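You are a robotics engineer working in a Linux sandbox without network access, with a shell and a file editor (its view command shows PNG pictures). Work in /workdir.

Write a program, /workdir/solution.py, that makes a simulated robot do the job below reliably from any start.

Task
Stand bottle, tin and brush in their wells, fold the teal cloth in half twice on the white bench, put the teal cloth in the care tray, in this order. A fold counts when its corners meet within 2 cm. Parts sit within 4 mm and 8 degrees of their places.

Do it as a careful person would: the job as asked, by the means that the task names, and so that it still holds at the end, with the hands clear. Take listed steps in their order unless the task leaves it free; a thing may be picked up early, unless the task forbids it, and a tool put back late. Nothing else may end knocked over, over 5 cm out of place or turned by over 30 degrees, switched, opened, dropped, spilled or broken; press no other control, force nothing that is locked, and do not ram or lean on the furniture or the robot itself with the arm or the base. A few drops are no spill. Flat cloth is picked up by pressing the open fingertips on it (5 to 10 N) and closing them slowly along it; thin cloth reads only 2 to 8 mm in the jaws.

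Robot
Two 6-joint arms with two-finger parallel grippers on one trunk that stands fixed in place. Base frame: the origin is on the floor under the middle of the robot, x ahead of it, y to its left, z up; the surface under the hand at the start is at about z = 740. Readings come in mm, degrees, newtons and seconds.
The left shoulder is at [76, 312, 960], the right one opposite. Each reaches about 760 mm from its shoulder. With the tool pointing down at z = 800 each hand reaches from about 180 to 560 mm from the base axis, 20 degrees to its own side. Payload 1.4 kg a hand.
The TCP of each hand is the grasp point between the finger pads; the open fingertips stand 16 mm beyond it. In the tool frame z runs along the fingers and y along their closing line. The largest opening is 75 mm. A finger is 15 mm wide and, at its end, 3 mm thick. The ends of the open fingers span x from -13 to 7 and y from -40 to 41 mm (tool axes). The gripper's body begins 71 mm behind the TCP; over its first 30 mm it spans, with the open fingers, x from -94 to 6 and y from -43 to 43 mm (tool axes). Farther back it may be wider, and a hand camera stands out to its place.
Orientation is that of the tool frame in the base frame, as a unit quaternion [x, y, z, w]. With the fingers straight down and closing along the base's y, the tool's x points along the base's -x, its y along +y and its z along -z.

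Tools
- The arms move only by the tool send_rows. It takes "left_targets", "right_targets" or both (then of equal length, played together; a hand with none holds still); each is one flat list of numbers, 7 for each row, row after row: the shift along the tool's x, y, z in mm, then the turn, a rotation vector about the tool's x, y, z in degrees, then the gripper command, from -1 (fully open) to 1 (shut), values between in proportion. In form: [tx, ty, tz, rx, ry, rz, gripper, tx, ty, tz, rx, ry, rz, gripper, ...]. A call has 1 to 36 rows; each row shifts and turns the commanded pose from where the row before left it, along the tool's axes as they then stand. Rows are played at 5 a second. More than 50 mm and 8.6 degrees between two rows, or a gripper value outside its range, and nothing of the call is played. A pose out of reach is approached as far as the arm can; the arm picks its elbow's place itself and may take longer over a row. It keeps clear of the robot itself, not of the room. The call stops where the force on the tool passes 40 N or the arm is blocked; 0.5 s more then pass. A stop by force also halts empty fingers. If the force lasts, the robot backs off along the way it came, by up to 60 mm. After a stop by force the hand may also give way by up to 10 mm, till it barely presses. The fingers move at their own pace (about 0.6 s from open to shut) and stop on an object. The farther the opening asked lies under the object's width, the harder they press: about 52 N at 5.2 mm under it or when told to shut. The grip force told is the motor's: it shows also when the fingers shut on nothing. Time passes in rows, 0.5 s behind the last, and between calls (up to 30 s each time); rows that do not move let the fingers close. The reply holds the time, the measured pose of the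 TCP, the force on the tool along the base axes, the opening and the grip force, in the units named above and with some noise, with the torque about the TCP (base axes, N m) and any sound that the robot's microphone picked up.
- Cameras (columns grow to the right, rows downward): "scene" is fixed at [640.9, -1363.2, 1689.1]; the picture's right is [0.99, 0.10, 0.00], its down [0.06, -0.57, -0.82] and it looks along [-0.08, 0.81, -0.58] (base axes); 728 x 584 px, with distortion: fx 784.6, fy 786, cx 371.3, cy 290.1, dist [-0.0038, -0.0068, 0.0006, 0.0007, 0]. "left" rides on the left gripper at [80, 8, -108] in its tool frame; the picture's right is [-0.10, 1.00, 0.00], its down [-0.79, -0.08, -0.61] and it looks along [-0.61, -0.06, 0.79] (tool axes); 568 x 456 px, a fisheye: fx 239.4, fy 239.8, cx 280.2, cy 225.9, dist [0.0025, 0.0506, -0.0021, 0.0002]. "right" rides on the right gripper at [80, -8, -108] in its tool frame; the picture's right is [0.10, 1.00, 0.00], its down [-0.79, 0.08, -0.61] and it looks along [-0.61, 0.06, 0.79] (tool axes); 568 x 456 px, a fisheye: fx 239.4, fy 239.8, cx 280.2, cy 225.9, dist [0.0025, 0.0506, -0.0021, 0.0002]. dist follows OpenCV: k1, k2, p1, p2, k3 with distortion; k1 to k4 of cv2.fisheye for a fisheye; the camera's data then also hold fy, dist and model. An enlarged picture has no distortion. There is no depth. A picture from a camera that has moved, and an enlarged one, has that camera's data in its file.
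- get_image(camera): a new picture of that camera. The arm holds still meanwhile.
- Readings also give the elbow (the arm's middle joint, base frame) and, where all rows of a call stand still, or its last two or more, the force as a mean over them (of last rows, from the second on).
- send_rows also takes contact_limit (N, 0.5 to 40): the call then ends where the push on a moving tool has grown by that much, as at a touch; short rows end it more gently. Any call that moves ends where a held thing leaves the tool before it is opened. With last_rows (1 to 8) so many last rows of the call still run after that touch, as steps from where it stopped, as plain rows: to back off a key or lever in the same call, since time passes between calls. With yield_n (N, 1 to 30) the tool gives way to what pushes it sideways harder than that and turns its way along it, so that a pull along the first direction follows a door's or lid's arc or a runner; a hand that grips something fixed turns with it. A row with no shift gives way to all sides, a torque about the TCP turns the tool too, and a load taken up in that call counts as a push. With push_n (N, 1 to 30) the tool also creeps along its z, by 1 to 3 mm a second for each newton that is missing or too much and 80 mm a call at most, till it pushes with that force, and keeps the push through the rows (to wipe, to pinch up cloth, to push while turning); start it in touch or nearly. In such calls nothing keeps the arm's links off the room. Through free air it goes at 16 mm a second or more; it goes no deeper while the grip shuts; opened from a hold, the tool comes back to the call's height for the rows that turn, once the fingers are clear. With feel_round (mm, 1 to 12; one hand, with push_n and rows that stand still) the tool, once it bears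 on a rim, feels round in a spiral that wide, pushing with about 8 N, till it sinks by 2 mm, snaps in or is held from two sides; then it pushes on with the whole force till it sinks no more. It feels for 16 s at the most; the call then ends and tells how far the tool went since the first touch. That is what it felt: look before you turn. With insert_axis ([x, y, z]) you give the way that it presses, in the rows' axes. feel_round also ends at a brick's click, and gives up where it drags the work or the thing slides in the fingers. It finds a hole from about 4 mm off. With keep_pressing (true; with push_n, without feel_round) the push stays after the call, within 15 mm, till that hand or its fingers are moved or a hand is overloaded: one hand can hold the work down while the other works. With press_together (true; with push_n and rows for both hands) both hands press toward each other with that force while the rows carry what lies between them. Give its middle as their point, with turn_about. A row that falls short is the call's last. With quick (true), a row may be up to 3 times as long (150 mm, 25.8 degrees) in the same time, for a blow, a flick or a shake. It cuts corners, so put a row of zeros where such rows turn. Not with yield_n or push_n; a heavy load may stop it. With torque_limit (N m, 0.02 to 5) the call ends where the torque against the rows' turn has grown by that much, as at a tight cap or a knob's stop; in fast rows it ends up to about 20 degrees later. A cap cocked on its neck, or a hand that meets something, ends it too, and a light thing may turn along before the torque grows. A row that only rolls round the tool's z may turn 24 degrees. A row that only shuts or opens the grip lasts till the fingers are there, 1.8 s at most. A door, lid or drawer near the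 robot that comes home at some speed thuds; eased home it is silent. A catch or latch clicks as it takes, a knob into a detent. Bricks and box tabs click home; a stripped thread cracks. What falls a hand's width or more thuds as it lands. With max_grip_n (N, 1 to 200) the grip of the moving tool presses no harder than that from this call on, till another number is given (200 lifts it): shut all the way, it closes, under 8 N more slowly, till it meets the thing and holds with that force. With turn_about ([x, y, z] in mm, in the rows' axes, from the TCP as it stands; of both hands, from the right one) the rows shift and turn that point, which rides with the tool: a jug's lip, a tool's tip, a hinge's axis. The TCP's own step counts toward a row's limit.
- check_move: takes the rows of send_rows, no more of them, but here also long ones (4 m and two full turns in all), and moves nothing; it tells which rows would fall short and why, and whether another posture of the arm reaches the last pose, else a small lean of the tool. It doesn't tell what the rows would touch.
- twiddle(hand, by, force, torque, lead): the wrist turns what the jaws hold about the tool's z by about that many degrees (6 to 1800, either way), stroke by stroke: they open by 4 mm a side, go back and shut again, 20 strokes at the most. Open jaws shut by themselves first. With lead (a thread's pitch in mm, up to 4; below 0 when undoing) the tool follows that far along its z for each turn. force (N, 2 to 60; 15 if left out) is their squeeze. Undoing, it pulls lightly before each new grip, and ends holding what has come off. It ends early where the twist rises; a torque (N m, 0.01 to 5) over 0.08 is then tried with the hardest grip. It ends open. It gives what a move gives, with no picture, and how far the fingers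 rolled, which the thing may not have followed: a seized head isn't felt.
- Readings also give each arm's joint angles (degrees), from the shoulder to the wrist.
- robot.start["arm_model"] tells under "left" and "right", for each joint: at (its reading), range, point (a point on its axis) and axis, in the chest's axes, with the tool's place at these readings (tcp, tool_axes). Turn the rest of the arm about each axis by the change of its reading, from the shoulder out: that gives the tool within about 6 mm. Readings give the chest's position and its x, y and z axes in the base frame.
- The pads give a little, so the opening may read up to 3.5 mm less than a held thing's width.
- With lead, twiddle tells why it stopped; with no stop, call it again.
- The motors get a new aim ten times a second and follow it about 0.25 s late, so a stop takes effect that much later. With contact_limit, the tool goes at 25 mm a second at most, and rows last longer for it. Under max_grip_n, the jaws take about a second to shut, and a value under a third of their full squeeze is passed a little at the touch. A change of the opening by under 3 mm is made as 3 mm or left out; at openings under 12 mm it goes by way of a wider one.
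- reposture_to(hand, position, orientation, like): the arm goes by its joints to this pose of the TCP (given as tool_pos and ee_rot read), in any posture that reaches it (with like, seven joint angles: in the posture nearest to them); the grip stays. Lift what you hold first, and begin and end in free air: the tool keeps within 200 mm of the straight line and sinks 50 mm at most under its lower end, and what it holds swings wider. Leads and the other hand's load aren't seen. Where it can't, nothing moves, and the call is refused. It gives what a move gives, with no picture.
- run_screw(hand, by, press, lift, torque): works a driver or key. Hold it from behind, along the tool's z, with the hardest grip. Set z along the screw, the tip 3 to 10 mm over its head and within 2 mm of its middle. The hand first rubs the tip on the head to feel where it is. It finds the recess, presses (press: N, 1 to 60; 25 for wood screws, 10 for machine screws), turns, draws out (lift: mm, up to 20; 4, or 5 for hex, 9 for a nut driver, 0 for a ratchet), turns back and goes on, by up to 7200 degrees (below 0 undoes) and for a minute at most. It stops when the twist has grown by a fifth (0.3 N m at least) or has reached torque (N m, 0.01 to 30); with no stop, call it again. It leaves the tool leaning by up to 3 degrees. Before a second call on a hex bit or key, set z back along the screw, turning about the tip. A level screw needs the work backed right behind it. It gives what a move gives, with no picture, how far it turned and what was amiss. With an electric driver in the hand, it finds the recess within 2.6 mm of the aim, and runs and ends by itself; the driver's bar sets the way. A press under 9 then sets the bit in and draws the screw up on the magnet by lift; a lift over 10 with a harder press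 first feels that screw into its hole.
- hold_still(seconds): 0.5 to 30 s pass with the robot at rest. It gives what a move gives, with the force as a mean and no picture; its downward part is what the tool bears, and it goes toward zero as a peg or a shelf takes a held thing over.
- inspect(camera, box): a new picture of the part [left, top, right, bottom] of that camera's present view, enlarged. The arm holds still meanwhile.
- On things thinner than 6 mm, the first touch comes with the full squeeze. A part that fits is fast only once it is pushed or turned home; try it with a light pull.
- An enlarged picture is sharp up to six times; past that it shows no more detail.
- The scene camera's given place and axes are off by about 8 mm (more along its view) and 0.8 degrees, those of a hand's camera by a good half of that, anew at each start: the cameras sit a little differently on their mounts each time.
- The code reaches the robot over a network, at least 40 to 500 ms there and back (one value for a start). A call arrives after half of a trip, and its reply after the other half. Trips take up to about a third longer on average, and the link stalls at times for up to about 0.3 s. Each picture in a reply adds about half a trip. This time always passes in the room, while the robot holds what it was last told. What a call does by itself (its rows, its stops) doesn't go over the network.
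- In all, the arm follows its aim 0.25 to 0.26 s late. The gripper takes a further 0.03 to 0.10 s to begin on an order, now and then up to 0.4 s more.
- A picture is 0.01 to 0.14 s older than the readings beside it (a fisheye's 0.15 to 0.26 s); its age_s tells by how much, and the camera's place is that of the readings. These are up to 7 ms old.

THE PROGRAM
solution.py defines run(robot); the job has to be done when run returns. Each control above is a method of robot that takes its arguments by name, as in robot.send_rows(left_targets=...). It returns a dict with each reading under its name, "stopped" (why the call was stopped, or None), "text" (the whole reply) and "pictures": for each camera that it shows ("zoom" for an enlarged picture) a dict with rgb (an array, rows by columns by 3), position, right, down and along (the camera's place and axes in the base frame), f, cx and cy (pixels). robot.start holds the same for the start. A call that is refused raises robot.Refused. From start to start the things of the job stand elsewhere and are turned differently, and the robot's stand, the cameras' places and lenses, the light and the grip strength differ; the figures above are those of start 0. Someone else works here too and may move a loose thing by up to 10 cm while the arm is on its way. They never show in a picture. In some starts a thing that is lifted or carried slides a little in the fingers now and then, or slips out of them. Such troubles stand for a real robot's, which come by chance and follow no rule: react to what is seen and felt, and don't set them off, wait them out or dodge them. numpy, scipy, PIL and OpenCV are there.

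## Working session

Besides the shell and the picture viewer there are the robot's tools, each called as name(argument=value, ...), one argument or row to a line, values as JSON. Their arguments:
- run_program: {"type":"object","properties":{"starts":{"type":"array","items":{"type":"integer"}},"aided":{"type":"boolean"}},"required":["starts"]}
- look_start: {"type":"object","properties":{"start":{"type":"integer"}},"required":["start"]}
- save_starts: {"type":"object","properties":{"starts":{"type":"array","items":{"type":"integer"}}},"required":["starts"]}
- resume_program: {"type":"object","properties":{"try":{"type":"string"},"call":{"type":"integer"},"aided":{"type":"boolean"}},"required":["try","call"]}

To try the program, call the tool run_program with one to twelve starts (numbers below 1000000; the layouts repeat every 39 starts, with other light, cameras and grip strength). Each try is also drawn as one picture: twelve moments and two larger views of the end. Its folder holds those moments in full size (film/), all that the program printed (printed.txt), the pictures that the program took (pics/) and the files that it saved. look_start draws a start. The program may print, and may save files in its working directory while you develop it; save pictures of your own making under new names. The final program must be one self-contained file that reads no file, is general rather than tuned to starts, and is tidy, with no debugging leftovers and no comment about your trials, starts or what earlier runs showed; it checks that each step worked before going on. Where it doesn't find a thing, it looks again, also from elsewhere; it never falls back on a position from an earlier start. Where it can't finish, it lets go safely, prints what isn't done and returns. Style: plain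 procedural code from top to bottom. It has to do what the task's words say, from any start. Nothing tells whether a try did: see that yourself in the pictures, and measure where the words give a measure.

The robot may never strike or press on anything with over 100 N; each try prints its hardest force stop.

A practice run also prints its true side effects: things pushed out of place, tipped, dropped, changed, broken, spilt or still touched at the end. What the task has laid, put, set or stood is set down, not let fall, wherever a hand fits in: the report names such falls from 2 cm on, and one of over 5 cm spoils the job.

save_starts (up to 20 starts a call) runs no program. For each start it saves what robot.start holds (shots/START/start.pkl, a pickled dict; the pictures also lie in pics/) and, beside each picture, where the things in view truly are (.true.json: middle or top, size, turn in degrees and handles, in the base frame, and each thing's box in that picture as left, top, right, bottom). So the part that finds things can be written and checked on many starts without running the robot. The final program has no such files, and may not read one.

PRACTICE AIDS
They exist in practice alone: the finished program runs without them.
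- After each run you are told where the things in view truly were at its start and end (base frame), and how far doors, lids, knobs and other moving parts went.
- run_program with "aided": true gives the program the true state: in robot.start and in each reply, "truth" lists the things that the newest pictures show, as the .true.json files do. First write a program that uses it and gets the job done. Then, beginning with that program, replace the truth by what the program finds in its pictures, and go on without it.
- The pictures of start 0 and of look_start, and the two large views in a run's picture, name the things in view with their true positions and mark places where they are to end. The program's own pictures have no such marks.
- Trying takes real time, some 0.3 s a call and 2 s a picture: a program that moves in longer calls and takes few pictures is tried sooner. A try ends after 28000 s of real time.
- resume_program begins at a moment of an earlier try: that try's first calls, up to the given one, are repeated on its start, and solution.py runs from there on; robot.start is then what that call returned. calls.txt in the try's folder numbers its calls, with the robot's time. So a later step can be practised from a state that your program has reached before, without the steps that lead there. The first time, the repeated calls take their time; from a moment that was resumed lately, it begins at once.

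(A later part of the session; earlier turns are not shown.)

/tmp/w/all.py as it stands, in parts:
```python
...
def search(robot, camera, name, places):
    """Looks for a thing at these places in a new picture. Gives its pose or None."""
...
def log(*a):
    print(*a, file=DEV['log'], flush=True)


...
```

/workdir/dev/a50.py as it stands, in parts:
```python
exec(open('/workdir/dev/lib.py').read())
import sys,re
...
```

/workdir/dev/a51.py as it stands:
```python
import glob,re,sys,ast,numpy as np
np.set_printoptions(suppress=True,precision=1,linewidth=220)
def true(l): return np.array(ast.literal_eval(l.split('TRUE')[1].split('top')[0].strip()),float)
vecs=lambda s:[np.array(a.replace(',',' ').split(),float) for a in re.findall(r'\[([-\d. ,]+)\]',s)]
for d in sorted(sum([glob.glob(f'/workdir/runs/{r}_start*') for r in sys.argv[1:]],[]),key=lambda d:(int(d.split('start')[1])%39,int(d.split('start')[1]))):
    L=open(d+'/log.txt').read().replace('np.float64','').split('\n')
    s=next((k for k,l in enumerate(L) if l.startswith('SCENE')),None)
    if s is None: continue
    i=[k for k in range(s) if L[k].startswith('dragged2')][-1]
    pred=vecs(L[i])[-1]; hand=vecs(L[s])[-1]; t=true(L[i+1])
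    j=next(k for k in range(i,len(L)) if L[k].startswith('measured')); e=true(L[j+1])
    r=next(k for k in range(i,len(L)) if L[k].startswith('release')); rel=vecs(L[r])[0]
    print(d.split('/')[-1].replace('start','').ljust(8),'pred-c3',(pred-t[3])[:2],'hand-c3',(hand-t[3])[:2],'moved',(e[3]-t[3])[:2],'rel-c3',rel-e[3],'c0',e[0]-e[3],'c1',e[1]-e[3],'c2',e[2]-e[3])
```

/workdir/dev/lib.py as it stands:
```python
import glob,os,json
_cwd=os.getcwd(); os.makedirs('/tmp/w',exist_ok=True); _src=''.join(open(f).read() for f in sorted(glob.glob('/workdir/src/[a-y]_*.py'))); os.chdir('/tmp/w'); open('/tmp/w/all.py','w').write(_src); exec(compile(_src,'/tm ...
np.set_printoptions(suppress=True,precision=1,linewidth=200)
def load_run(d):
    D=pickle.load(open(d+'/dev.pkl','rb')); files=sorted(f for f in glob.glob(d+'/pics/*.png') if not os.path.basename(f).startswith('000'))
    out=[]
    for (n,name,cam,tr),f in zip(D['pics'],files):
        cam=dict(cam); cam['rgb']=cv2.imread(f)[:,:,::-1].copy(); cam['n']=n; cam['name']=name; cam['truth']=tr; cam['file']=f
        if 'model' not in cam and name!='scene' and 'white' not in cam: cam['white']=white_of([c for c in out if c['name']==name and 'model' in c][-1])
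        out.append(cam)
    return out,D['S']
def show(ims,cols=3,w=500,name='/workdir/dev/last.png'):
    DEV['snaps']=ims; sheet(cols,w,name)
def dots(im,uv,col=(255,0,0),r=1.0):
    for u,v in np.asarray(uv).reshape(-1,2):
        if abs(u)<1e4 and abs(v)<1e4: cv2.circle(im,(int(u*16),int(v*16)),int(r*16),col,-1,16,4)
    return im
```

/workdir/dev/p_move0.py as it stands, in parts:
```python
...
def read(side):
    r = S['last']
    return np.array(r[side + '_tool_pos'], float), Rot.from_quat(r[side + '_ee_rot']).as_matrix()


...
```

run_program(
  starts=[9,48,87,22,61,100,31,70,109,35,74,113],
  aided=true,
)

```text
start 9: the program ran to its end; ended at 235 s after 151 calls; force stops 0; side effects: none; picture: runs/058_start9/film.png
truly, at the start (base frame, mm): polish bottle middle [583.0, 402.0, 797.0], turned 16.0 degrees; wax tin middle [348.0, 379.0, 756.0], turned -12.0 degrees; upholstery brush middle [430.0, 552.0, 758.0], turned 23.0 degrees; teal cloth middle [472.0, 139.0, 741.0], its own corners [[297.0, 318.0, 741.0], [297.0, -25.0, 741.0], [638.0, -33.0, 741.0], [639.0, 311.0, 741.0]], 100% lying open; white bench top [595.0, 135.0, 740.0], turned -90.0 degrees; care tray top [411.0, -175.0, 744.0], turned -90.0 degrees; care tray middle [445.0, -175.0, 752.0], turned -90.0 degrees
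truly, at the end (base frame, mm): polish bottle middle [583.0, 402.0, 797.0], turned 16.0 degrees; wax tin middle [348.0, 379.0, 756.0], turned -12.0 degrees; upholstery brush middle [430.0, 552.0, 758.0], turned 23.0 degrees; teal cloth middle [405.0, -182.0, 749.0], its own corners [[490.0, -102.0, 746.0], [482.0, -99.0, 747.0], [486.0, -106.0, 754.0], [482.0, -100.0, 745.0]], 26% lying open; white bench top [595.0, 135.0, 740.0], turned -90.0 degrees; care tray top [411.0, -175.0, 744.0], turned -90.0 degrees; care tray middle [445.0, -175.0, 752.0], turned -90.0 degrees
done 3

start 48: the program ran to its end; ended at 201 s after 157 calls; force stops 0; side effects: none; picture: runs/058_start48/film.png
truly, at the start (base frame, mm): polish bottle middle [583.0, 402.0, 797.0], turned 16.0 degrees; wax tin middle [348.0, 379.0, 756.0], turned -12.0 degrees; upholstery brush middle [430.0, 552.0, 758.0], turned 23.0 degrees; teal cloth middle [472.0, 139.0, 741.0], its own corners [[297.0, 318.0, 741.0], [297.0, -25.0, 741.0], [638.0, -33.0, 741.0], [639.0, 311.0, 741.0]], 100% lying open; white bench top [595.0, 135.0, 740.0], turned -90.0 degrees; care tray top [411.0, -175.0, 744.0], turned -90.0 degrees; care tray middle [445.0, -175.0, 752.0], turned -90.0 degrees
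truly, at the end (base frame, mm): polish bottle middle [583.0, 402.0, 797.0], turned 16.0 degrees; wax tin middle [348.0, 379.0, 756.0], turned -12.0 degrees; upholstery brush middle [430.0, 552.0, 758.0], turned 23.0 degrees; teal cloth middle [406.0, -176.0, 750.0], its own corners [[488.0, -95.0, 746.0], [484.0, -91.0, 746.0], [489.0, -100.0, 754.0], [481.0, -93.0, 745.0]], 27% lying open; white bench top [595.0, 135.0, 740.0], turned -90.0 degrees; care tray top [411.0, -175.0, 744.0], turned -90.0 degrees; care tray middle [445.0, -175.0, 752.0], turned -90.0 degrees
done 3

start 87: the program ran to its end; ended at 251 s after 154 calls; force stops 0; side effects: none; picture: runs/058_start87/film.png
truly, at the start (base frame, mm): polish bottle middle [583.0, 402.0, 797.0], turned 16.0 degrees; wax tin middle [348.0, 379.0, 756.0], turned -12.0 degrees; upholstery brush middle [430.0, 552.0, 758.0], turned 23.0 degrees; teal cloth middle [472.0, 139.0, 741.0], its own corners [[297.0, 318.0, 741.0], [297.0, -25.0, 741.0], [638.0, -33.0, 741.0], [639.0, 311.0, 741.0]], 100% lying open; white bench top [595.0, 135.0, 740.0], turned -90.0 degrees; care tray top [411.0, -175.0, 744.0], turned -90.0 degrees; care tray middle [445.0, -175.0, 752.0], turned -90.0 degrees
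truly, at the end (base frame, mm): polish bottle middle [583.0, 402.0, 797.0], turned 16.0 degrees; wax tin middle [348.0, 379.0, 756.0], turned -12.0 degrees; upholstery brush middle [430.0, 552.0, 758.0], turned 23.0 degrees; teal cloth middle [405.0, -184.0, 749.0], its own corners [[486.0, -99.0, 746.0], [486.0, -101.0, 748.0], [485.0, -108.0, 752.0], [475.0, -97.0, 745.0]], 26% lying open; white bench top [595.0, 135.0, 740.0], turned -90.0 degrees; care tray top [411.0, -175.0, 744.0], turned -90.0 degrees; care tray middle [445.0, -175.0, 752.0], turned -90.0 degrees
done 3

start 22: the program ran to its end; ended at 290 s after 168 calls; force stops 0; side effects: none; picture: runs/058_start22/film.png
truly, at the start (base frame, mm): polish bottle middle [565.0, 404.0, 797.0], turned 11.0 degrees; wax tin middle [473.0, 426.0, 756.0], turned -64.0 degrees; upholstery brush middle [325.0, 354.0, 758.0], turned -99.0 degrees; teal cloth middle [490.0, 110.0, 741.0], its own corners [[335.0, 307.0, 741.0], [298.0, -35.0, 741.0], [636.0, -79.0, 741.0], [674.0, 262.0, 741.0]], 100% lying open; white bench top [545.0, 85.0, 740.0], turned -90.0 degrees; care tray top [361.0, -225.0, 744.0], turned -90.0 degrees; care tray middle [395.0, -225.0, 752.0], turned -90.0 degrees
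truly, at the end (base frame, mm): polish bottle middle [565.0, 404.0, 797.0], turned 11.0 degrees; wax tin middle [473.0, 426.0, 756.0], turned -64.0 degrees; upholstery brush middle [309.0, 371.0, 755.0], turned -124.0 degrees; teal cloth middle [357.0, -229.0, 749.0], its own corners [[437.0, -145.0, 748.0], [436.0, -145.0, 753.0], [432.0, -151.0, 757.0], [427.0, -143.0, 745.0]], 27% lying open; white bench top [545.0, 85.0, 740.0], turned -90.0 degrees; care tray top [361.0, -225.0, 744.0], turned -90.0 degrees
done 3

start 61: the program ran to its end; ended at 244 s after 141 calls; force stops 0; side effects: none; picture: runs/058_start61/film.png
truly, at the start (base frame, mm): polish bottle middle [565.0, 404.0, 797.0], turned 11.0 degrees; wax tin middle [473.0, 426.0, 756.0], turned -64.0 degrees; upholstery brush middle [325.0, 354.0, 758.0], turned -99.0 degrees; teal cloth middle [490.0, 110.0, 741.0], its own corners [[335.0, 307.0, 741.0], [298.0, -35.0, 741.0], [636.0, -79.0, 741.0], [674.0, 262.0, 741.0]], 100% lying open; white bench top [545.0, 85.0, 740.0], turned -90.0 degrees; care tray top [361.0, -225.0, 744.0], turned -90.0 degrees; care tray middle [395.0, -225.0, 752.0], turned -90.0 degrees
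truly, at the end (base frame, mm): polish bottle middle [565.0, 404.0, 797.0], turned 11.0 degrees; wax tin middle [473.0, 426.0, 756.0], turned -64.0 degrees; upholstery brush middle [325.0, 354.0, 758.0], turned -99.0 degrees; teal cloth middle [356.0, -230.0, 749.0], its own corners [[437.0, -148.0, 746.0], [435.0, -145.0, 746.0], [435.0, -154.0, 756.0], [429.0, -146.0, 745.0]], 28% lying open; white bench top [545.0, 85.0, 740.0], turned -90.0 degrees; care tray top [361.0, -225.0, 744.0], turned -90.0 degrees; care tray middle [395.0, -225.0, 752.0], turned -90.0 degrees
done 3

start 100: the program ran to its end; ended at 225 s after 149 calls; force stops 0; side effects: none; picture: runs/058_start100/film.png
truly, at the start (base frame, mm): polish bottle middle [565.0, 404.0, 797.0], turned 11.0 degrees; wax tin middle [473.0, 426.0, 756.0], turned -64.0 degrees; upholstery brush middle [325.0, 354.0, 758.0], turned -99.0 degrees; teal cloth middle [490.0, 110.0, 741.0], its own corners [[335.0, 307.0, 741.0], [298.0, -35.0, 741.0], [636.0, -79.0, 741.0], [674.0, 262.0, 741.0]], 100% lying open; white bench top [545.0, 85.0, 740.0], turned -90.0 degrees; care tray top [361.0, -225.0, 744.0], turned -90.0 degrees; care tray middle [395.0, -225.0, 752.0], turned -90.0 degrees
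truly, at the end (base frame, mm): polish bottle middle [565.0, 404.0, 797.0], turned 11.0 degrees; wax tin middle [473.0, 426.0, 756.0], turned -64.0 degrees; upholstery brush middle [325.0, 354.0, 758.0], turned -99.0 degrees; teal cloth middle [351.0, -230.0, 751.0], its own corners [[435.0, -152.0, 746.0], [429.0, -149.0, 747.0], [433.0, -154.0, 755.0], [430.0, -150.0, 745.0]], 25% lying open; white bench top [545.0, 85.0, 740.0], turned -90.0 degrees; care tray top [361.0, -225.0, 744.0], turned -90.0 degrees; care tray middle [395.0, -225.0, 752.0], turned -90.0 degrees
done 3

start 31: the program ran to its end; ended at 230 s after 140 calls; force stops 0; side effects: none; picture: runs/058_start31/film.png
truly, at the start (base frame, mm): polish bottle middle [504.0, 446.0, 797.0], turned -155.0 degrees; wax tin middle [378.0, 519.0, 756.0], turned 102.0 degrees; upholstery brush middle [320.0, 422.0, 758.0], turned -87.0 degrees; teal cloth middle [465.0, 178.0, 741.0], its own corners [[260.0, 322.0, 741.0], [323.0, -16.0, 741.0], [660.0, 40.0, 741.0], [597.0, 378.0, 741.0]], 100% lying open; white bench top [545.0, 135.0, 740.0], turned -90.0 degrees; care tray top [361.0, -175.0, 744.0], turned -90.0 degrees; care tray middle [395.0, -175.0, 752.0], turned -90.0 degrees
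truly, at the end (base frame, mm): polish bottle middle [504.0, 446.0, 797.0], turned -155.0 degrees; wax tin middle [378.0, 519.0, 756.0], turned 102.0 degrees; upholstery brush middle [320.0, 422.0, 758.0], turned -87.0 degrees; teal cloth middle [353.0, -175.0, 750.0], its own corners [[439.0, -95.0, 746.0], [430.0, -93.0, 747.0], [432.0, -97.0, 754.0], [433.0, -93.0, 745.0]], 26% lying open; white bench top [545.0, 135.0, 740.0], turned -90.0 degrees; care tray top [361.0, -175.0, 744.0], turned -90.0 degrees; care tray middle [395.0, -175.0, 752.0], turned -90.0 degrees
done 3

start 70: the program ran to its end; ended at 224 s after 151 calls; force stops 0; side effects: none; picture: runs/058_start70/film.png
truly, at the start (base frame, mm): polish bottle middle [504.0, 446.0, 797.0], turned -155.0 degrees; wax tin middle [379.0, 519.0, 756.0], turned 102.0 degrees; upholstery brush middle [320.0, 422.0, 758.0], turned -87.0 degrees; teal cloth middle [465.0, 178.0, 741.0], its own corners [[260.0, 321.0, 741.0], [323.0, -16.0, 741.0], [660.0, 40.0, 741.0], [597.0, 377.0, 741.0]], 100% lying open; white bench top [545.0, 135.0, 740.0], turned -90.0 degrees; care tray top [361.0, -175.0, 744.0], turned -90.0 degrees; care tray middle [395.0, -175.0, 752.0], turned -90.0 degrees
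truly, at the end (base frame, mm): polish bottle middle [504.0, 446.0, 797.0], turned -155.0 degrees; wax tin middle [379.0, 519.0, 756.0], turned 102.0 degrees; upholstery brush middle [320.0, 422.0, 758.0], turned -87.0 degrees; teal cloth middle [351.0, -177.0, 750.0], its own corners [[432.0, -95.0, 746.0], [429.0, -93.0, 747.0], [431.0, -99.0, 751.0], [426.0, -94.0, 745.0]], 26% lying open; white bench top [545.0, 135.0, 740.0], turned -90.0 degrees; care tray top [361.0, -175.0, 744.0], turned -90.0 degrees; care tray middle [395.0, -175.0, 752.0], turned -90.0 degrees
done 3

start 109: the program ran to its end; ended at 237 s after 151 calls; force stops 0; side effects: none; picture: runs/058_start109/film.png
truly, at the start (base frame, mm): polish bottle middle [504.0, 446.0, 797.0], turned -155.0 degrees; wax tin middle [379.0, 519.0, 756.0], turned 102.0 degrees; upholstery brush middle [320.0, 422.0, 758.0], turned -87.0 degrees; teal cloth middle [465.0, 178.0, 741.0], its own corners [[260.0, 321.0, 741.0], [323.0, -16.0, 741.0], [660.0, 40.0, 741.0], [597.0, 377.0, 741.0]], 100% lying open; white bench top [545.0, 135.0, 740.0], turned -90.0 degrees; care tray top [361.0, -175.0, 744.0], turned -90.0 degrees; care tray middle [395.0, -175.0, 752.0], turned -90.0 degrees
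truly, at the end (base frame, mm): polish bottle middle [504.0, 446.0, 797.0], turned -155.0 degrees; wax tin middle [379.0, 519.0, 756.0], turned 102.0 degrees; upholstery brush middle [320.0, 422.0, 758.0], turned -87.0 degrees; teal cloth middle [348.0, -182.0, 750.0], its own corners [[427.0, -99.0, 746.0], [423.0, -98.0, 748.0], [424.0, -101.0, 752.0], [422.0, -98.0, 745.0]], 26% lying open; white bench top [545.0, 135.0, 740.0], turned -90.0 degrees; care tray top [361.0, -175.0, 744.0], turned -90.0 degrees; care tray middle [395.0, -175.0, 752.0], turned -90.0 degrees
done 3

start 35: the program ran to its end; ended at 208 s after 165 calls; force stops 0; side effects: none; picture: runs/058_start35/film.png
truly, at the start (base frame, mm): polish bottle middle [411.0, 470.0, 797.0], turned -111.0 degrees; wax tin middle [302.0, 489.0, 756.0], turned 40.0 degrees; upholstery brush middle [300.0, 381.0, 758.0], turned 31.0 degrees; teal cloth middle [395.0, 98.0, 741.0], its own corners [[220.0, 277.0, 741.0], [220.0, -66.0, 741.0], [561.0, -74.0, 741.0], [562.0, 270.0, 741.0]], 100% lying open; white bench top [495.0, 85.0, 740.0], turned -90.0 degrees; care tray top [311.0, -225.0, 744.0], turned -90.0 degrees; care tray middle [345.0, -225.0, 752.0], turned -90.0 degrees
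truly, at the end (base frame, mm): polish bottle middle [411.0, 470.0, 797.0], turned -111.0 degrees; wax tin middle [302.0, 489.0, 756.0], turned 40.0 degrees; upholstery brush middle [300.0, 381.0, 758.0], turned 31.0 degrees; teal cloth middle [303.0, -225.0, 750.0], its own corners [[382.0, -145.0, 746.0], [382.0, -142.0, 747.0], [385.0, -148.0, 751.0], [380.0, -143.0, 745.0]], 26% lying open; white bench top [495.0, 85.0, 740.0], turned -90.0 degrees; care tray top [311.0, -225.0, 744.0], turned -90.0 degrees; care tray middle [345.0, -225.0, 752.0], turned -90.0 degrees
done 3

start 74: the program ran to its end; ended at 191 s after 155 calls; force stops 0; side effects: none; picture: runs/058_start74/film.png
truly, at the start (base frame, mm): polish bottle middle [411.0, 470.0, 797.0], turned -111.0 degrees; wax tin middle [302.0, 489.0, 756.0], turned 40.0 degrees; upholstery brush middle [300.0, 381.0, 758.0], turned 31.0 degrees; teal cloth middle [395.0, 98.0, 741.0], its own corners [[220.0, 277.0, 741.0], [220.0, -66.0, 741.0], [561.0, -74.0, 741.0], [562.0, 270.0, 741.0]], 100% lying open; white bench top [495.0, 85.0, 740.0], turned -90.0 degrees; care tray top [311.0, -225.0, 744.0], turned -90.0 degrees; care tray middle [345.0, -225.0, 752.0], turned -90.0 degrees
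truly, at the end (base frame, mm): polish bottle middle [411.0, 470.0, 797.0], turned -111.0 degrees; wax tin middle [302.0, 489.0, 756.0], turned 40.0 degrees; upholstery brush middle [300.0, 381.0, 758.0], turned 31.0 degrees; teal cloth middle [304.0, -225.0, 750.0], its own corners [[391.0, -148.0, 746.0], [384.0, -144.0, 747.0], [385.0, -151.0, 761.0], [387.0, -145.0, 745.0]], 26% lying open; white bench top [495.0, 85.0, 740.0], turned -90.0 degrees; care tray top [311.0, -225.0, 744.0], turned -90.0 degrees; care tray middle [345.0, -225.0, 752.0], turned -90.0 degrees
done 3

start 113: the program ran to its end; ended at 234 s after 172 calls; force stops 0; side effects: none; picture: runs/058_start113/film.png
truly, at the start (base frame, mm): polish bottle middle [411.0, 470.0, 797.0], turned -111.0 degrees; wax tin middle [302.0, 489.0, 756.0], turned 40.0 degrees; upholstery brush middle [300.0, 381.0, 758.0], turned 31.0 degrees; teal cloth middle [395.0, 98.0, 741.0], its own corners [[220.0, 277.0, 741.0], [220.0, -66.0, 741.0], [561.0, -74.0, 741.0], [562.0, 270.0, 741.0]], 100% lying open; white bench top [495.0, 85.0, 740.0], turned -90.0 degrees; care tray top [311.0, -225.0, 744.0], turned -90.0 degrees; care tray middle [345.0, -225.0, 752.0], turned -90.0 degrees
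truly, at the end (base frame, mm): polish bottle middle [411.0, 470.0, 797.0], turned -111.0 degrees; wax tin middle [302.0, 489.0, 756.0], turned 40.0 degrees; upholstery brush middle [300.0, 381.0, 758.0], turned 31.0 degrees; teal cloth middle [309.0, -233.0, 751.0], its own corners [[395.0, -159.0, 746.0], [388.0, -154.0, 747.0], [391.0, -160.0, 757.0], [390.0, -155.0, 745.0]], 26% lying open; white bench top [495.0, 85.0, 740.0], turned -90.0 degrees; care tray top [311.0, -225.0, 744.0], turned -90.0 degrees; care tray middle [345.0, -225.0, 752.0], turned -90.0 degrees
done 3
```

```bash
cd /workdir && python3 dev/a23.py 058 | tr -d '\n' | sed 's/start/\nstart/g'; echo; python3 dev/a51.py 058
```

```text
start9      PAR 0 S599/0/0 P(2.7,10.0,1.9),(3.1,5.6,2.1) T34/29 F1 c0-c3[6,-4,8] c1-c2[-5,4,11] S353/0/0 P(4.8,54.2,4.7) L94/4.3 F2 [[8,-3],[-2,2],[4,-6]] max 15 R0 p 0 0 S202/0/0 P(4.1,20.4,3.1) END [[8,-2],[0,1],[4,-6]] max 12 INTRAY [-94.2 -98.3] [ 81.8 106.5] 0
start48      PAR 0 S528/0/0 P(2.7,12.6,1.9),(2.7,7.1,1.9) T34/29 F1 c0-c3[4,-3,9] c1-c2[-4,5,11] S160/0/0 P(4.6,54.0,4.5) L63/4.4 F2 [[8,-2],[1,7],[8,-2]] max 15 R5 p 0 0 S172/0/0 P(3.6,53.9,3.5) END [[7,-2],[3,2],[8,-7]] max 14 INTRAY [-93.7 -91.9] [81.1 92.5] -3
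start87      PAR 0 S594/0/0 P(2.7,12.4,1.9),(2.7,12.1,1.9) T34/29 F1 c0-c3[9,-5,9] c1-c2[-2,3,11] S215/0/0 P(6.3,24.4,4.9) L85/4.9 F2 [[12,-3],[13,-5],[12,-12]] max 19 R0 p 0 0 S146/0/0 P(3.3,54.3,3.3) END [[11,-2],[11,-4],[10,-11]] max 16 INTRAY [-95.2 -94.8] [79.4 82.4] -1
start22      PAR 0 S499/0/0 P(1.4,2.5,0.9),(2.7,14.0,2.0) P(1.7,60.2,1.8) T34/29 F1 c0-c3[9,-4,6] c1-c2[3,7,10] S350/0/0 P(4.4,60.2,4.6) L66/4.6 F2 [[9,-2],[10,0],[6,-6]] max 18 R0 p 0 0 S145/0/0 P(4.1,19.0,3.1) END [[10,-2],[9,-2],[5,-8]] max 15 INTRAY [-94.6 -92.2] [84.3 85.4] -1
start61      PAR 0 S604/0/0 P(2.6,15.3,1.9),(2.7,6.3,1.9) T34/29 F1 c0-c3[6,-4,8] c1-c2[-5,3,10] S432/0/0 P(4.5,60.3,4.7) L93/4.5 F2 [[9,-2],[3,6],[7,-5]] max 18 R0 p 0 0 S145/0/0 P(3.4,44.4,3.1) END [[8,-2],[6,1],[6,-8]] max 15 INTRAY [-94.2 -93.5] [81.7 87.7] -2
start100      PAR 0 S596/0/0 P(2.2,59.8,2.3),(2.6,15.2,1.9) T34/29 F1 c0-c3[3,-4,9] c1-c2[-6,5,11] S206/0/0 P(4.4,60.0,4.6) L83/4.6 F2 [[6,-3],[-2,6],[1,-1]] max 12 R1033 F2 [[5,-2],[-2,6],[2,-1]] max 12 R0 p 0 0 S181/0/0 P(3.3,60.6,3.5) END [[5,-2],[-1,1],[3,-4]] max 11 INTRAY [-94.8 -98.9] [76.9 96.9] -8
start31      PAR 0 S545/0/0 P(2.9,14.1,2.1),(2.9,11.3,2.1) T34/29 F1 c0-c3[2,-4,10] c1-c2[-5,5,11] S227/0/0 P(4.3,54.3,4.3) L99/4.2 F2 [[6,-2],[-3,11],[1,3]] max 16 R0 p 0 0 S119/0/0 P(5.0,10.4,3.6) END [[6,-2],[-3,0],[-1,-4]] max 11 INTRAY [-94.6 -91.6] [80.5 93.2] -4
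start70      PAR 0 S495/0/0 P(2.8,9.5,2.0),(2.4,24.4,1.9) T34/29 F1 c0-c3[4,-3,10] c1-c2[-5,5,11] S211/0/0 P(4.8,53.9,4.7) L89/4.7 F2 [[7,-3],[3,7],[5,0]] max 11 R1564 F2 [[7,-3],[3,7],[5,0]] max 11 R0 p 0 0 S102/0/0 P(3.6,54.2,3.6) END [[6,-1],[3,1],[5,-5]] max 9 INTRAY [-97.5 -92.8] [ 77.8 101.6] -4
start109      PAR 0 S537/0/0 P(2.9,6.4,2.0),(3.1,6.4,2.1) T34/29 F1 c0-c3[4,-1,8] c1-c2[-4,7,12] S210/0/0 P(4.6,53.8,4.5) L85/4.2 F2 [[5,0],[1,3],[3,-2]] max 10 R1296 F2 [[5,0],[2,4],[4,-1]] max 9 R0 p 0 0 S146/0/0 P(4.1,19.8,3.1) END [[5,-1],[1,0],[2,-3]] max 8 INTRAY [-103.3  -95.9] [76.3 85.2] -3
start35      PAR 0 S619/0/0 P(2.7,11.0,1.9),(2.7,8.7,1.9) T34/29 F1 c0-c3[-1,-4,7] c1-c2[-5,5,12] S208/0/0 P(4.5,52.8,4.4) L97/4.1 F2 [[1,-4],[-1,6],[4,-3]] max 14 R788 F2 [[1,-4],[0,6],[5,-2]] max 12 R0 p 0 0 S161/0/0 P(3.6,35.7,3.1) END [[2,-2],[2,1],[5,-5]] max 9 INTRAY [-97.6 -91.2] [79.5 96.5] -4
start74      PAR 0 S626/0/0 P(2.3,52.3,2.2),(2.3,52.9,2.2) T34/29 F1 c0-c3[1,-5,8] c1-c2[-5,3,11] S255/0/0 P(4.3,52.8,4.2) L93/4.2 F2 [[4,-4],[-4,4],[-1,-6]] max 21 R169 p 0 0 S116/0/0 P(3.5,53.0,3.4) END [[4,-3],[-3,1],[-2,-6]] max 17 INTRAY [-95.1 -93.3] [ 82.6 113.7] -7
start113      PAR 0 S587/0/0 P(2.8,12.6,2.0),(2.6,12.8,1.9) T34/29 F1 c0-c3[3,-7,9] c1-c2[-6,3,12] S361/0/0 P(4.5,52.9,4.4) L95/4.4 F2 [[6,-5],[-14,0],[0,-9]] max 28 R537 F2 [[6,-5],[-14,0],[1,-10]] max 29 END [[6,-5],[-14,0],[1,-10]] max 29 INTRAY [-21.3 337.1] [166.7 540. ] 2 END [[6,-5],[-14,0],[1,-10]] max 29 INTRAY [-21.2 337.1] [166.8 540. ] 3 F2 [[6,-5],[-14,0],[1,-10]] max 29 R0 p 0 0 S96/0/0 P(4.2,14.1,3.1) END [[5,-4],[-2,1],[1,-5]] max 13 INTRAY [-94.9 -99. ] [ 86.9 107.9] -9
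058_9    pred-c3 [4.9 3.1] hand-c3 [ 0.3 -3.2] moved [-1.  0.] rel-c3 [-73.7 -46.6  10.7] c0 [ 8. -3.  0.] c1 [-2.  2.  2.] c2 [ 4. -6. 13.]
058_48   pred-c3 [5.4 3.9] hand-c3 [ 1.2 -2.8] moved [ 0. -1.] rel-c3 [-72.8 -43.3  10.1] c0 [ 8. -2.  0.] c1 [1. 7. 0.] c2 [ 8. -2. 10.]
058_87   pred-c3 [8.5 0.3] hand-c3 [ 5.7 -3.1] moved [0. 1.] rel-c3 [-68.1 -48.1  10.6] c0 [12. -3.  1.] c1 [13. -5.  3.] c2 [ 12. -12.   8.]
058_22   pred-c3 [  8.7 -28. ] hand-c3 [ 4.1 -6. ] moved [-1.  0.] rel-c3 [-72.8 -45.2  10.1] c0 [ 9. -2.  2.] c1 [10.  0.  9.] c2 [ 6. -6. 16.]
058_61   pred-c3 [5. 0.] hand-c3 [ 1.4 -3.5] moved [0. 0.] rel-c3 [-64.4 -49.1  10.8] c0 [ 9. -2.  0.] c1 [3. 6. 4.] c2 [ 7. -5. 16.]
058_100  pred-c3 [ 2.5 -5.2] hand-c3 [-0.5 -2.3] moved [-1.  0.] rel-c3 [-75.2 -43.7  12.2] c0 [ 6. -3.  1.] c1 [-2.  6.  1.] c2 [ 1. -1. 10.]
058_31   pred-c3 [0.7 1.7] hand-c3 [-0.3 -0.1] moved [ 2. -2.] rel-c3 [-79.2 -40.4   9.9] c0 [ 6. -2.  1.] c1 [-3. 11.  0.] c2 [ 1.  3. 12.]
058_70   pred-c3 [2.8 2.7] hand-c3 [ 1.6 -1.9] moved [-1.  0.] rel-c3 [-73.8 -42.6  10.5] c0 [ 7. -3.  0.] c1 [3. 7. 0.] c2 [5. 0. 6.]
058_109  pred-c3 [2.8 5.9] hand-c3 [-0.1 -0.2] moved [-1.  0.] rel-c3 [-73.4 -43.5   9.7] c0 [5. 0. 1.] c1 [1. 3. 2.] c2 [ 3. -2.  9.]
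058_35   pred-c3 [  1.2 -13.9] hand-c3 [-2.  -0.2] moved [-1.  1.] rel-c3 [-66.3 -44.6  11.8] c0 [ 1. -4.  1.] c1 [-1.  6.  2.] c2 [ 4. -3. 11.]
058_74   pred-c3 [ 1.5 -8.1] hand-c3 [-1.5 -2.3] moved [0. 0.] rel-c3 [-68.  -44.8  11.6] c0 [ 4. -4.  1.] c1 [-4.  4.  1.] c2 [-1. -6. 19.]
058_113  pred-c3 [  2.7 -12.7] hand-c3 [-0.2 -3.9] moved [-1.  0.] rel-c3 [-72.3 -47.6  10.7] c0 [ 6. -5.  1.] c1 [-14.   0.   2.] c2 [ 0. -9. 25.]
```

```bash
cd /workdir && grep -n -A60 "^RUFFLES 537" runs/058_start113/log.txt | cut -c1-230
```

```text
212:RUFFLES 537
213-  #133 t173.7 l n1 p[ 324.8  301.8 1002.7] d[3.3 1.1 1.8] dR[ 0.1 -0.4 -0.1] F[1.5 0.7 0.4] w14.4 g0.0  
214-  #134 t176.4 l n10 p[409.2 175.3 833.6] d[3.8 0.2 7.6] dR[-0.2 -0.7 -0.4] F[-1.   0.3  1. ] w14.4 g0.1  
215-  #135 t178.0 l n4 p[408.9 175.5 777.7] d[3.5 0.4 4.6] dR[-0.2 -0.7 -0.4] F[ 0.2 -0.1  0.8] w14.4 g0.0  
216-  #136 t178.9 l n1 p[406.2 175.3 773. ] d[3.7 0.5 3.9] dR[-0.2 -0.5 -0.2] F[0.6 1.  0.3] w14.4 g0.1  
217-  #137 t184.0 l n22 p[310.3 287.  789.5] d[2.9 0.4 0.4] dR[-0.1 -0.2  0.2] F[ 2.2  0.  -1.8] w14.4 g0.0  
218-  #138 t185.3 l n3 p[309.  286.8 825.3] d[ 1.5  0.2 -0.7] dR[-0.2 -0.1  0.1] F[ 1.2 -0.8 -1.9] w14.4 g0.0  
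219-  #139 t187.3 l n6 p[323.5 301.2 998.9] d[ 3.4  1.2 -1.2] dR[-0.1 -0.2 -0. ] F[ 5.3 -0.4  0.9] w14.4 g0.1  
220-  #140 picture scene 
221-  #141 picture scene zoom
222-measured 1 [[294, 282], [294, 170], [478, 157], [453, 318]] [112.  183.7 162.9 163.1]
223-   TRUE [[465, 282, 742], [445, 287, 743], [460, 277, 766], [459, 287, 741]] top 782.0 open 0.26 d03 8 d12 29 d01 21 d23 27 d02 25 d13 14
224-  #142 picture scene 
225-  #143 picture scene zoom
226-end
227-   TRUE [[465, 282, 742], [445, 287, 743], [460, 277, 766], [459, 287, 741]] top 782.0 open 0.26 d03 8 d12 29 d01 21 d23 27 d02 25 d13 14
228-INTRAY [-21.3 337.1] [166.7 540. ] 2
229-  #144 t190.2 l n4 p[ 254.6  300.5 1001.8] d[4.6 0.5 1.7] dR[-0.1 -0.6 -0. ] F[-0.3 -0.4  0.6] w14.4 g0.0  
230-  #144 t190.2 r n4 p[ 294.7 -408.7 1000.3] d[-1.   1.2  0.3] dR[-0.   0.1 -0.1] F[-4.1  2.8 -2.9] w23.6 g0.2  
231-  #145 picture scene 
232-  #146 picture scene zoom
233-end
234-   TRUE [[465, 282, 742], [445, 287, 743], [460, 277, 766], [459, 287, 741]] top 782.0 open 0.26 d03 8 d12 29 d01 21 d23 27 d02 25 d13 14
235-INTRAY [-21.2 337.1] [166.8 540. ] 3
236-  #147 t192.5 l n4 p[ 316.6  300.6 1000.7] d[-3.5  0.5  0.7] dR[-0. -0. -0.] F[-1.7  0.7 -1.1] w14.4 g0.1  
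237-  #147 t192.5 r n4 p[ 253.6 -299.4 1001.7] d[3.5 0.6 1.7] dR[ 0.5 -0.5  0.1] F[ 3.  -1.9  1.5] w23.6 g0.0  
238-  #148 picture scene 
239-  #149 picture scene zoom
240-measured 1 [[294, 284], [310, 122], [485, 129], [453, 317]] [163.1 174.8 191.2 161.9]
241-   TRUE [[465, 282, 742], [445, 287, 743], [460, 277, 766], [459, 287, 741]] top 782.0 open 0.26 d03 8 d12 29 d01 21 d23 27 d02 25 d13 14
242-  #150 picture scene zoom
243-find_tray 0 [ 353.6 -226.9   -0.2] 100 200
244-RUFFLES 0
245-STOW pitch 0 0.0 [397.9 126.  741.5]
246-  #151 t195.1 r n1 p[ 251.9 -299.4 1000.7] d[0.8 0.4 0.2] dR[-0.  -0.3  0. ] F[ 1.  -0.1  0.5] w75.0 g0.0  
247-  #152 t197.2 l n7 p[ 207.9  423.2 1000.1] d[2.3 1.  0. ] dR[ 0.4 -0.2  0.1] F[4.  1.  2.5] w14.4 g0.0  
248-  #153 t202.5 r n23 p[394.  136.9 807.7] d[-1.   0.1  4.3] dR[ 0.1 -0.3  0.1] F[ -8.1 -10.9  -1.3] w75.0 g0.2  
249-  #154 t203.5 r n1 p[394.2 136.8 807.7] d[-0.5 -0.   3. ] dR[ 0.1 -0.2  0.1] F[-1.9 -3.2  1. ] w75.0 g0.0  
250-  #155 picture scene zoom
251-STILL 96 0 0
252-  #156 picture right 
253-edge [ 1.1 -8.5  0. ]
254-  #157 t205.7 r n1 p[394.4 136.8 804.2] d[-0.3 -0.  -0.5] dR[-0.1 -0.1  0.1] F[ 0.6  1.5 -0.5] w29.8 g0.1  
255-  #158 t208.9 r n12 p[399.8  97.7 770.7] d[-0.7 -0.3  0.8] dR[-0.2 -0.2 -0. ] F[-7.  -2.2  3.2] w29.8 g0.0  
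256-  #159 t209.8 r n1 p[400.5  98.2 768.6] d[-0.7 -0.1  1.1] dR[-0.4 -0.3 -0.1] F[-1.2 -1.4 -0.3] w29.8 g0.1  
257-  #160 t210.7 r n1 p[400.8  98.4 767.9] d[-0.4  0.2  1. ] dR[-0.6 -0.4 -0.3] F[-2.2 -0.4  0.3] w29.8 g0.0  
258-  #161 t212.1 r n3 p[401.1  98.7 761.8] d[0.  0.5 4. ] dR[ 0.1 -0.   0.3] F[-8.7 -4.1  6.1] w29.8 g0.1  
259-  #162 t214.6 r n9 p[399.8 132.5 763. ] d[ 3.3 -1.6  5. ] dR[ 0.1 -0.3  0.1] F[ 3.2 -0.4  0. ] w29.8 g0.0  
260-  #163 t216.5 r n6 p[399.6 131.2 755.2] d[2.7 2.4 7.9] dR[ 0.8 -0.8  0.1] F[-0.6 -0.2  1.3] w4.2 g14.1  
261-PINCH [(4.2, 14.1, 3.1)] [np.float64(27.9)]
262-  #164 t224.4 r n40 p[ 317.1 -280.   800.5] d[-1.4  0.1  0.1] dR[-0.8  0.5 -0.1] F[-0.7  2.2  1. ] w4.1 g13.9  
263-  #165 t226.0 r n40 p[ 316.1 -302.5  771.2] d[-2.2 -0.4  2.8] dR[-0.7  0.7  0. ] F[ 1.6 -1.6 -1.4] w4.1 g13.4  
264-  #166 picture scene zoom
265-  #167 t227.5 r n1 p[ 316.4 -302.9  769.9] d[-1.9 -0.8  1.5] dR[-0.7  0.6 -0. ] F[ 0.8 -0.8 -0.2] w24.1 g0.0  
266-  #168 t229.8 r n8 p[ 315.1 -330.2  843.5] d[-1.2 -0.9 -1.5] dR[-0.8  0.8 -0.5] F[ 1.6 -1.3 -2.2] w24.1 g0.1  
267-  #169 t232.1 l n8 p[ 317.7  300.6 1000.1] d[-2.4  0.5  0.1] dR[-0.3  0.1 -0.3] F[-0.3  0.6 -1. ] w14.4 g0.1  
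268-  #169 t232.1 r n8 p[ 297.1 -187.6  996.3] d[ 1.4  2.4 -3.6] dR[-0.6  0.9 -0.1] F[-3.6 -3.  -2.1] w24.1 g0.2  
269-  #170 picture scene 
270-  #171 picture scene zoom
271-end
272-   TRUE [[403, -163, 746], [396, -158, 747], [399, -164, 757], [398, -159, 745]] top 787.0 open 0.26 d03 6 d12 12 d01 9 d23 13 d02 12 d13 3
```

View /workdir/runs/058_start113/sheet.png

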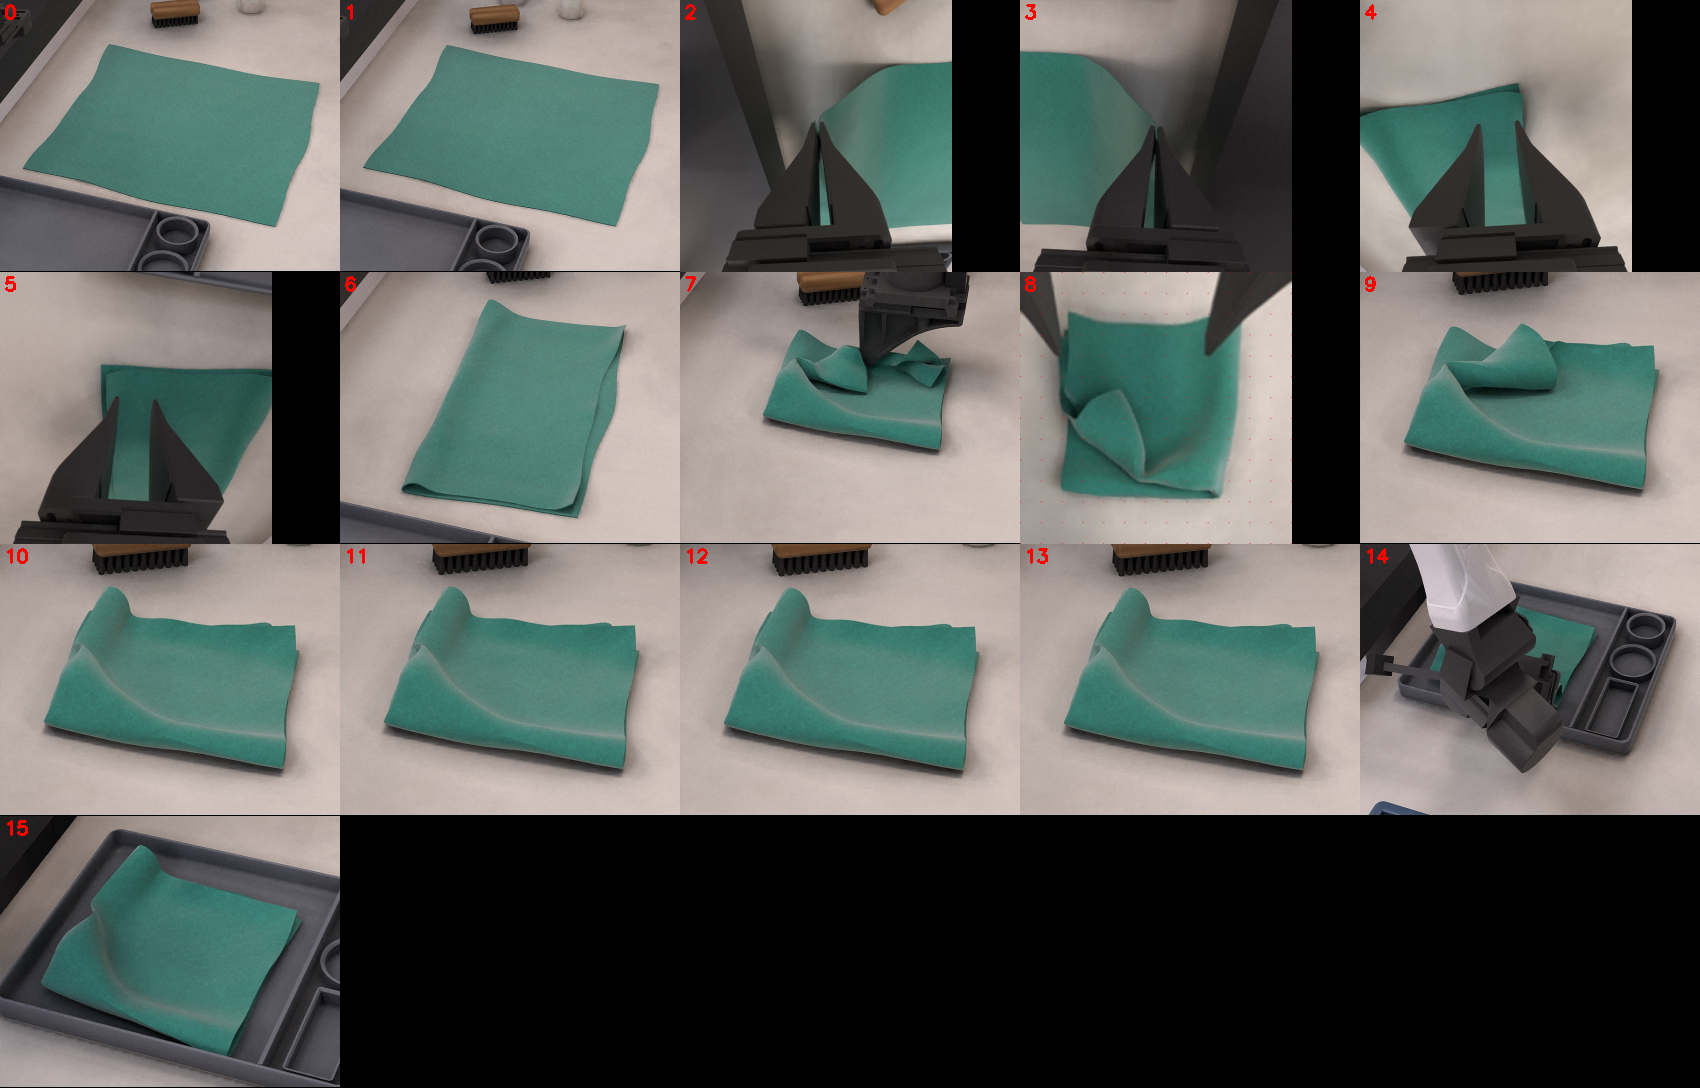

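```bash
cd /workdir && cat > dev/a52.py <<'E'
exec(open('/workdir/dev/lib.py').read())
import sys,re
ims=[]
for d in sorted(sum([glob.glob(f'/workdir/runs/{r}_start*') for r in sys.argv[2:]],[]),key=lambda d:(d.split('_')[0],int(d.split('start')[1])%39,int(d.split('start')[1]))):
    L=open(d+'/log.txt').read().split('\n')
    pics,_=load_run(d); byn={c['n']:c for c in pics}
    def pic(k,step,name):
        while not (' picture '+name) in L[k]: k+=step
        return byn[int(re.search(r'#(\d+)',L[k]).group(1))]
    rs=[k for k,l in enumerate(L) if l.startswith('RUFFLES')]
    if not rs: continue
    e=[k for k,l in enumerate(L) if l.startswith('end')][-1]
    r=[k for k in range(rs[0]) if L[k].startswith('release')][-1]
    ms=[k for k in range(len(L)) if L[k].startswith('measured')]
    m0=[k for k in ms if k<rs[0]][-1]
    if 'f' in sys.argv[1] and int(L[rs[0]].split()[1])<250: continue
    opts={'r':lambda:pic(r,1,'scene'),'b':lambda:pic(m0,-1,'scene zoom'),'a':lambda:pic(ms[-1],-1,'scene zoom'),'e':lambda:pic(e,-1,'scene zoom')}
    for o in sys.argv[1].replace('f',''):
        im=opts[o]()['rgb'].copy(); cv2.putText(im,d.split('/')[-1].replace('start','')+' '+(re.search(r'top (\d+)',L[e+1]).group(1) if 'top' in L[e+1] else ''),(60,40),0,1.3,(255,255,0),3); ims.append(im)
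show(ims,6,300)
E
python3 dev/a52.py e 056 058; cp dev/last.png dev/l1.png; python3 dev/a52.py frba 056 058
```

```text
(no output)
```

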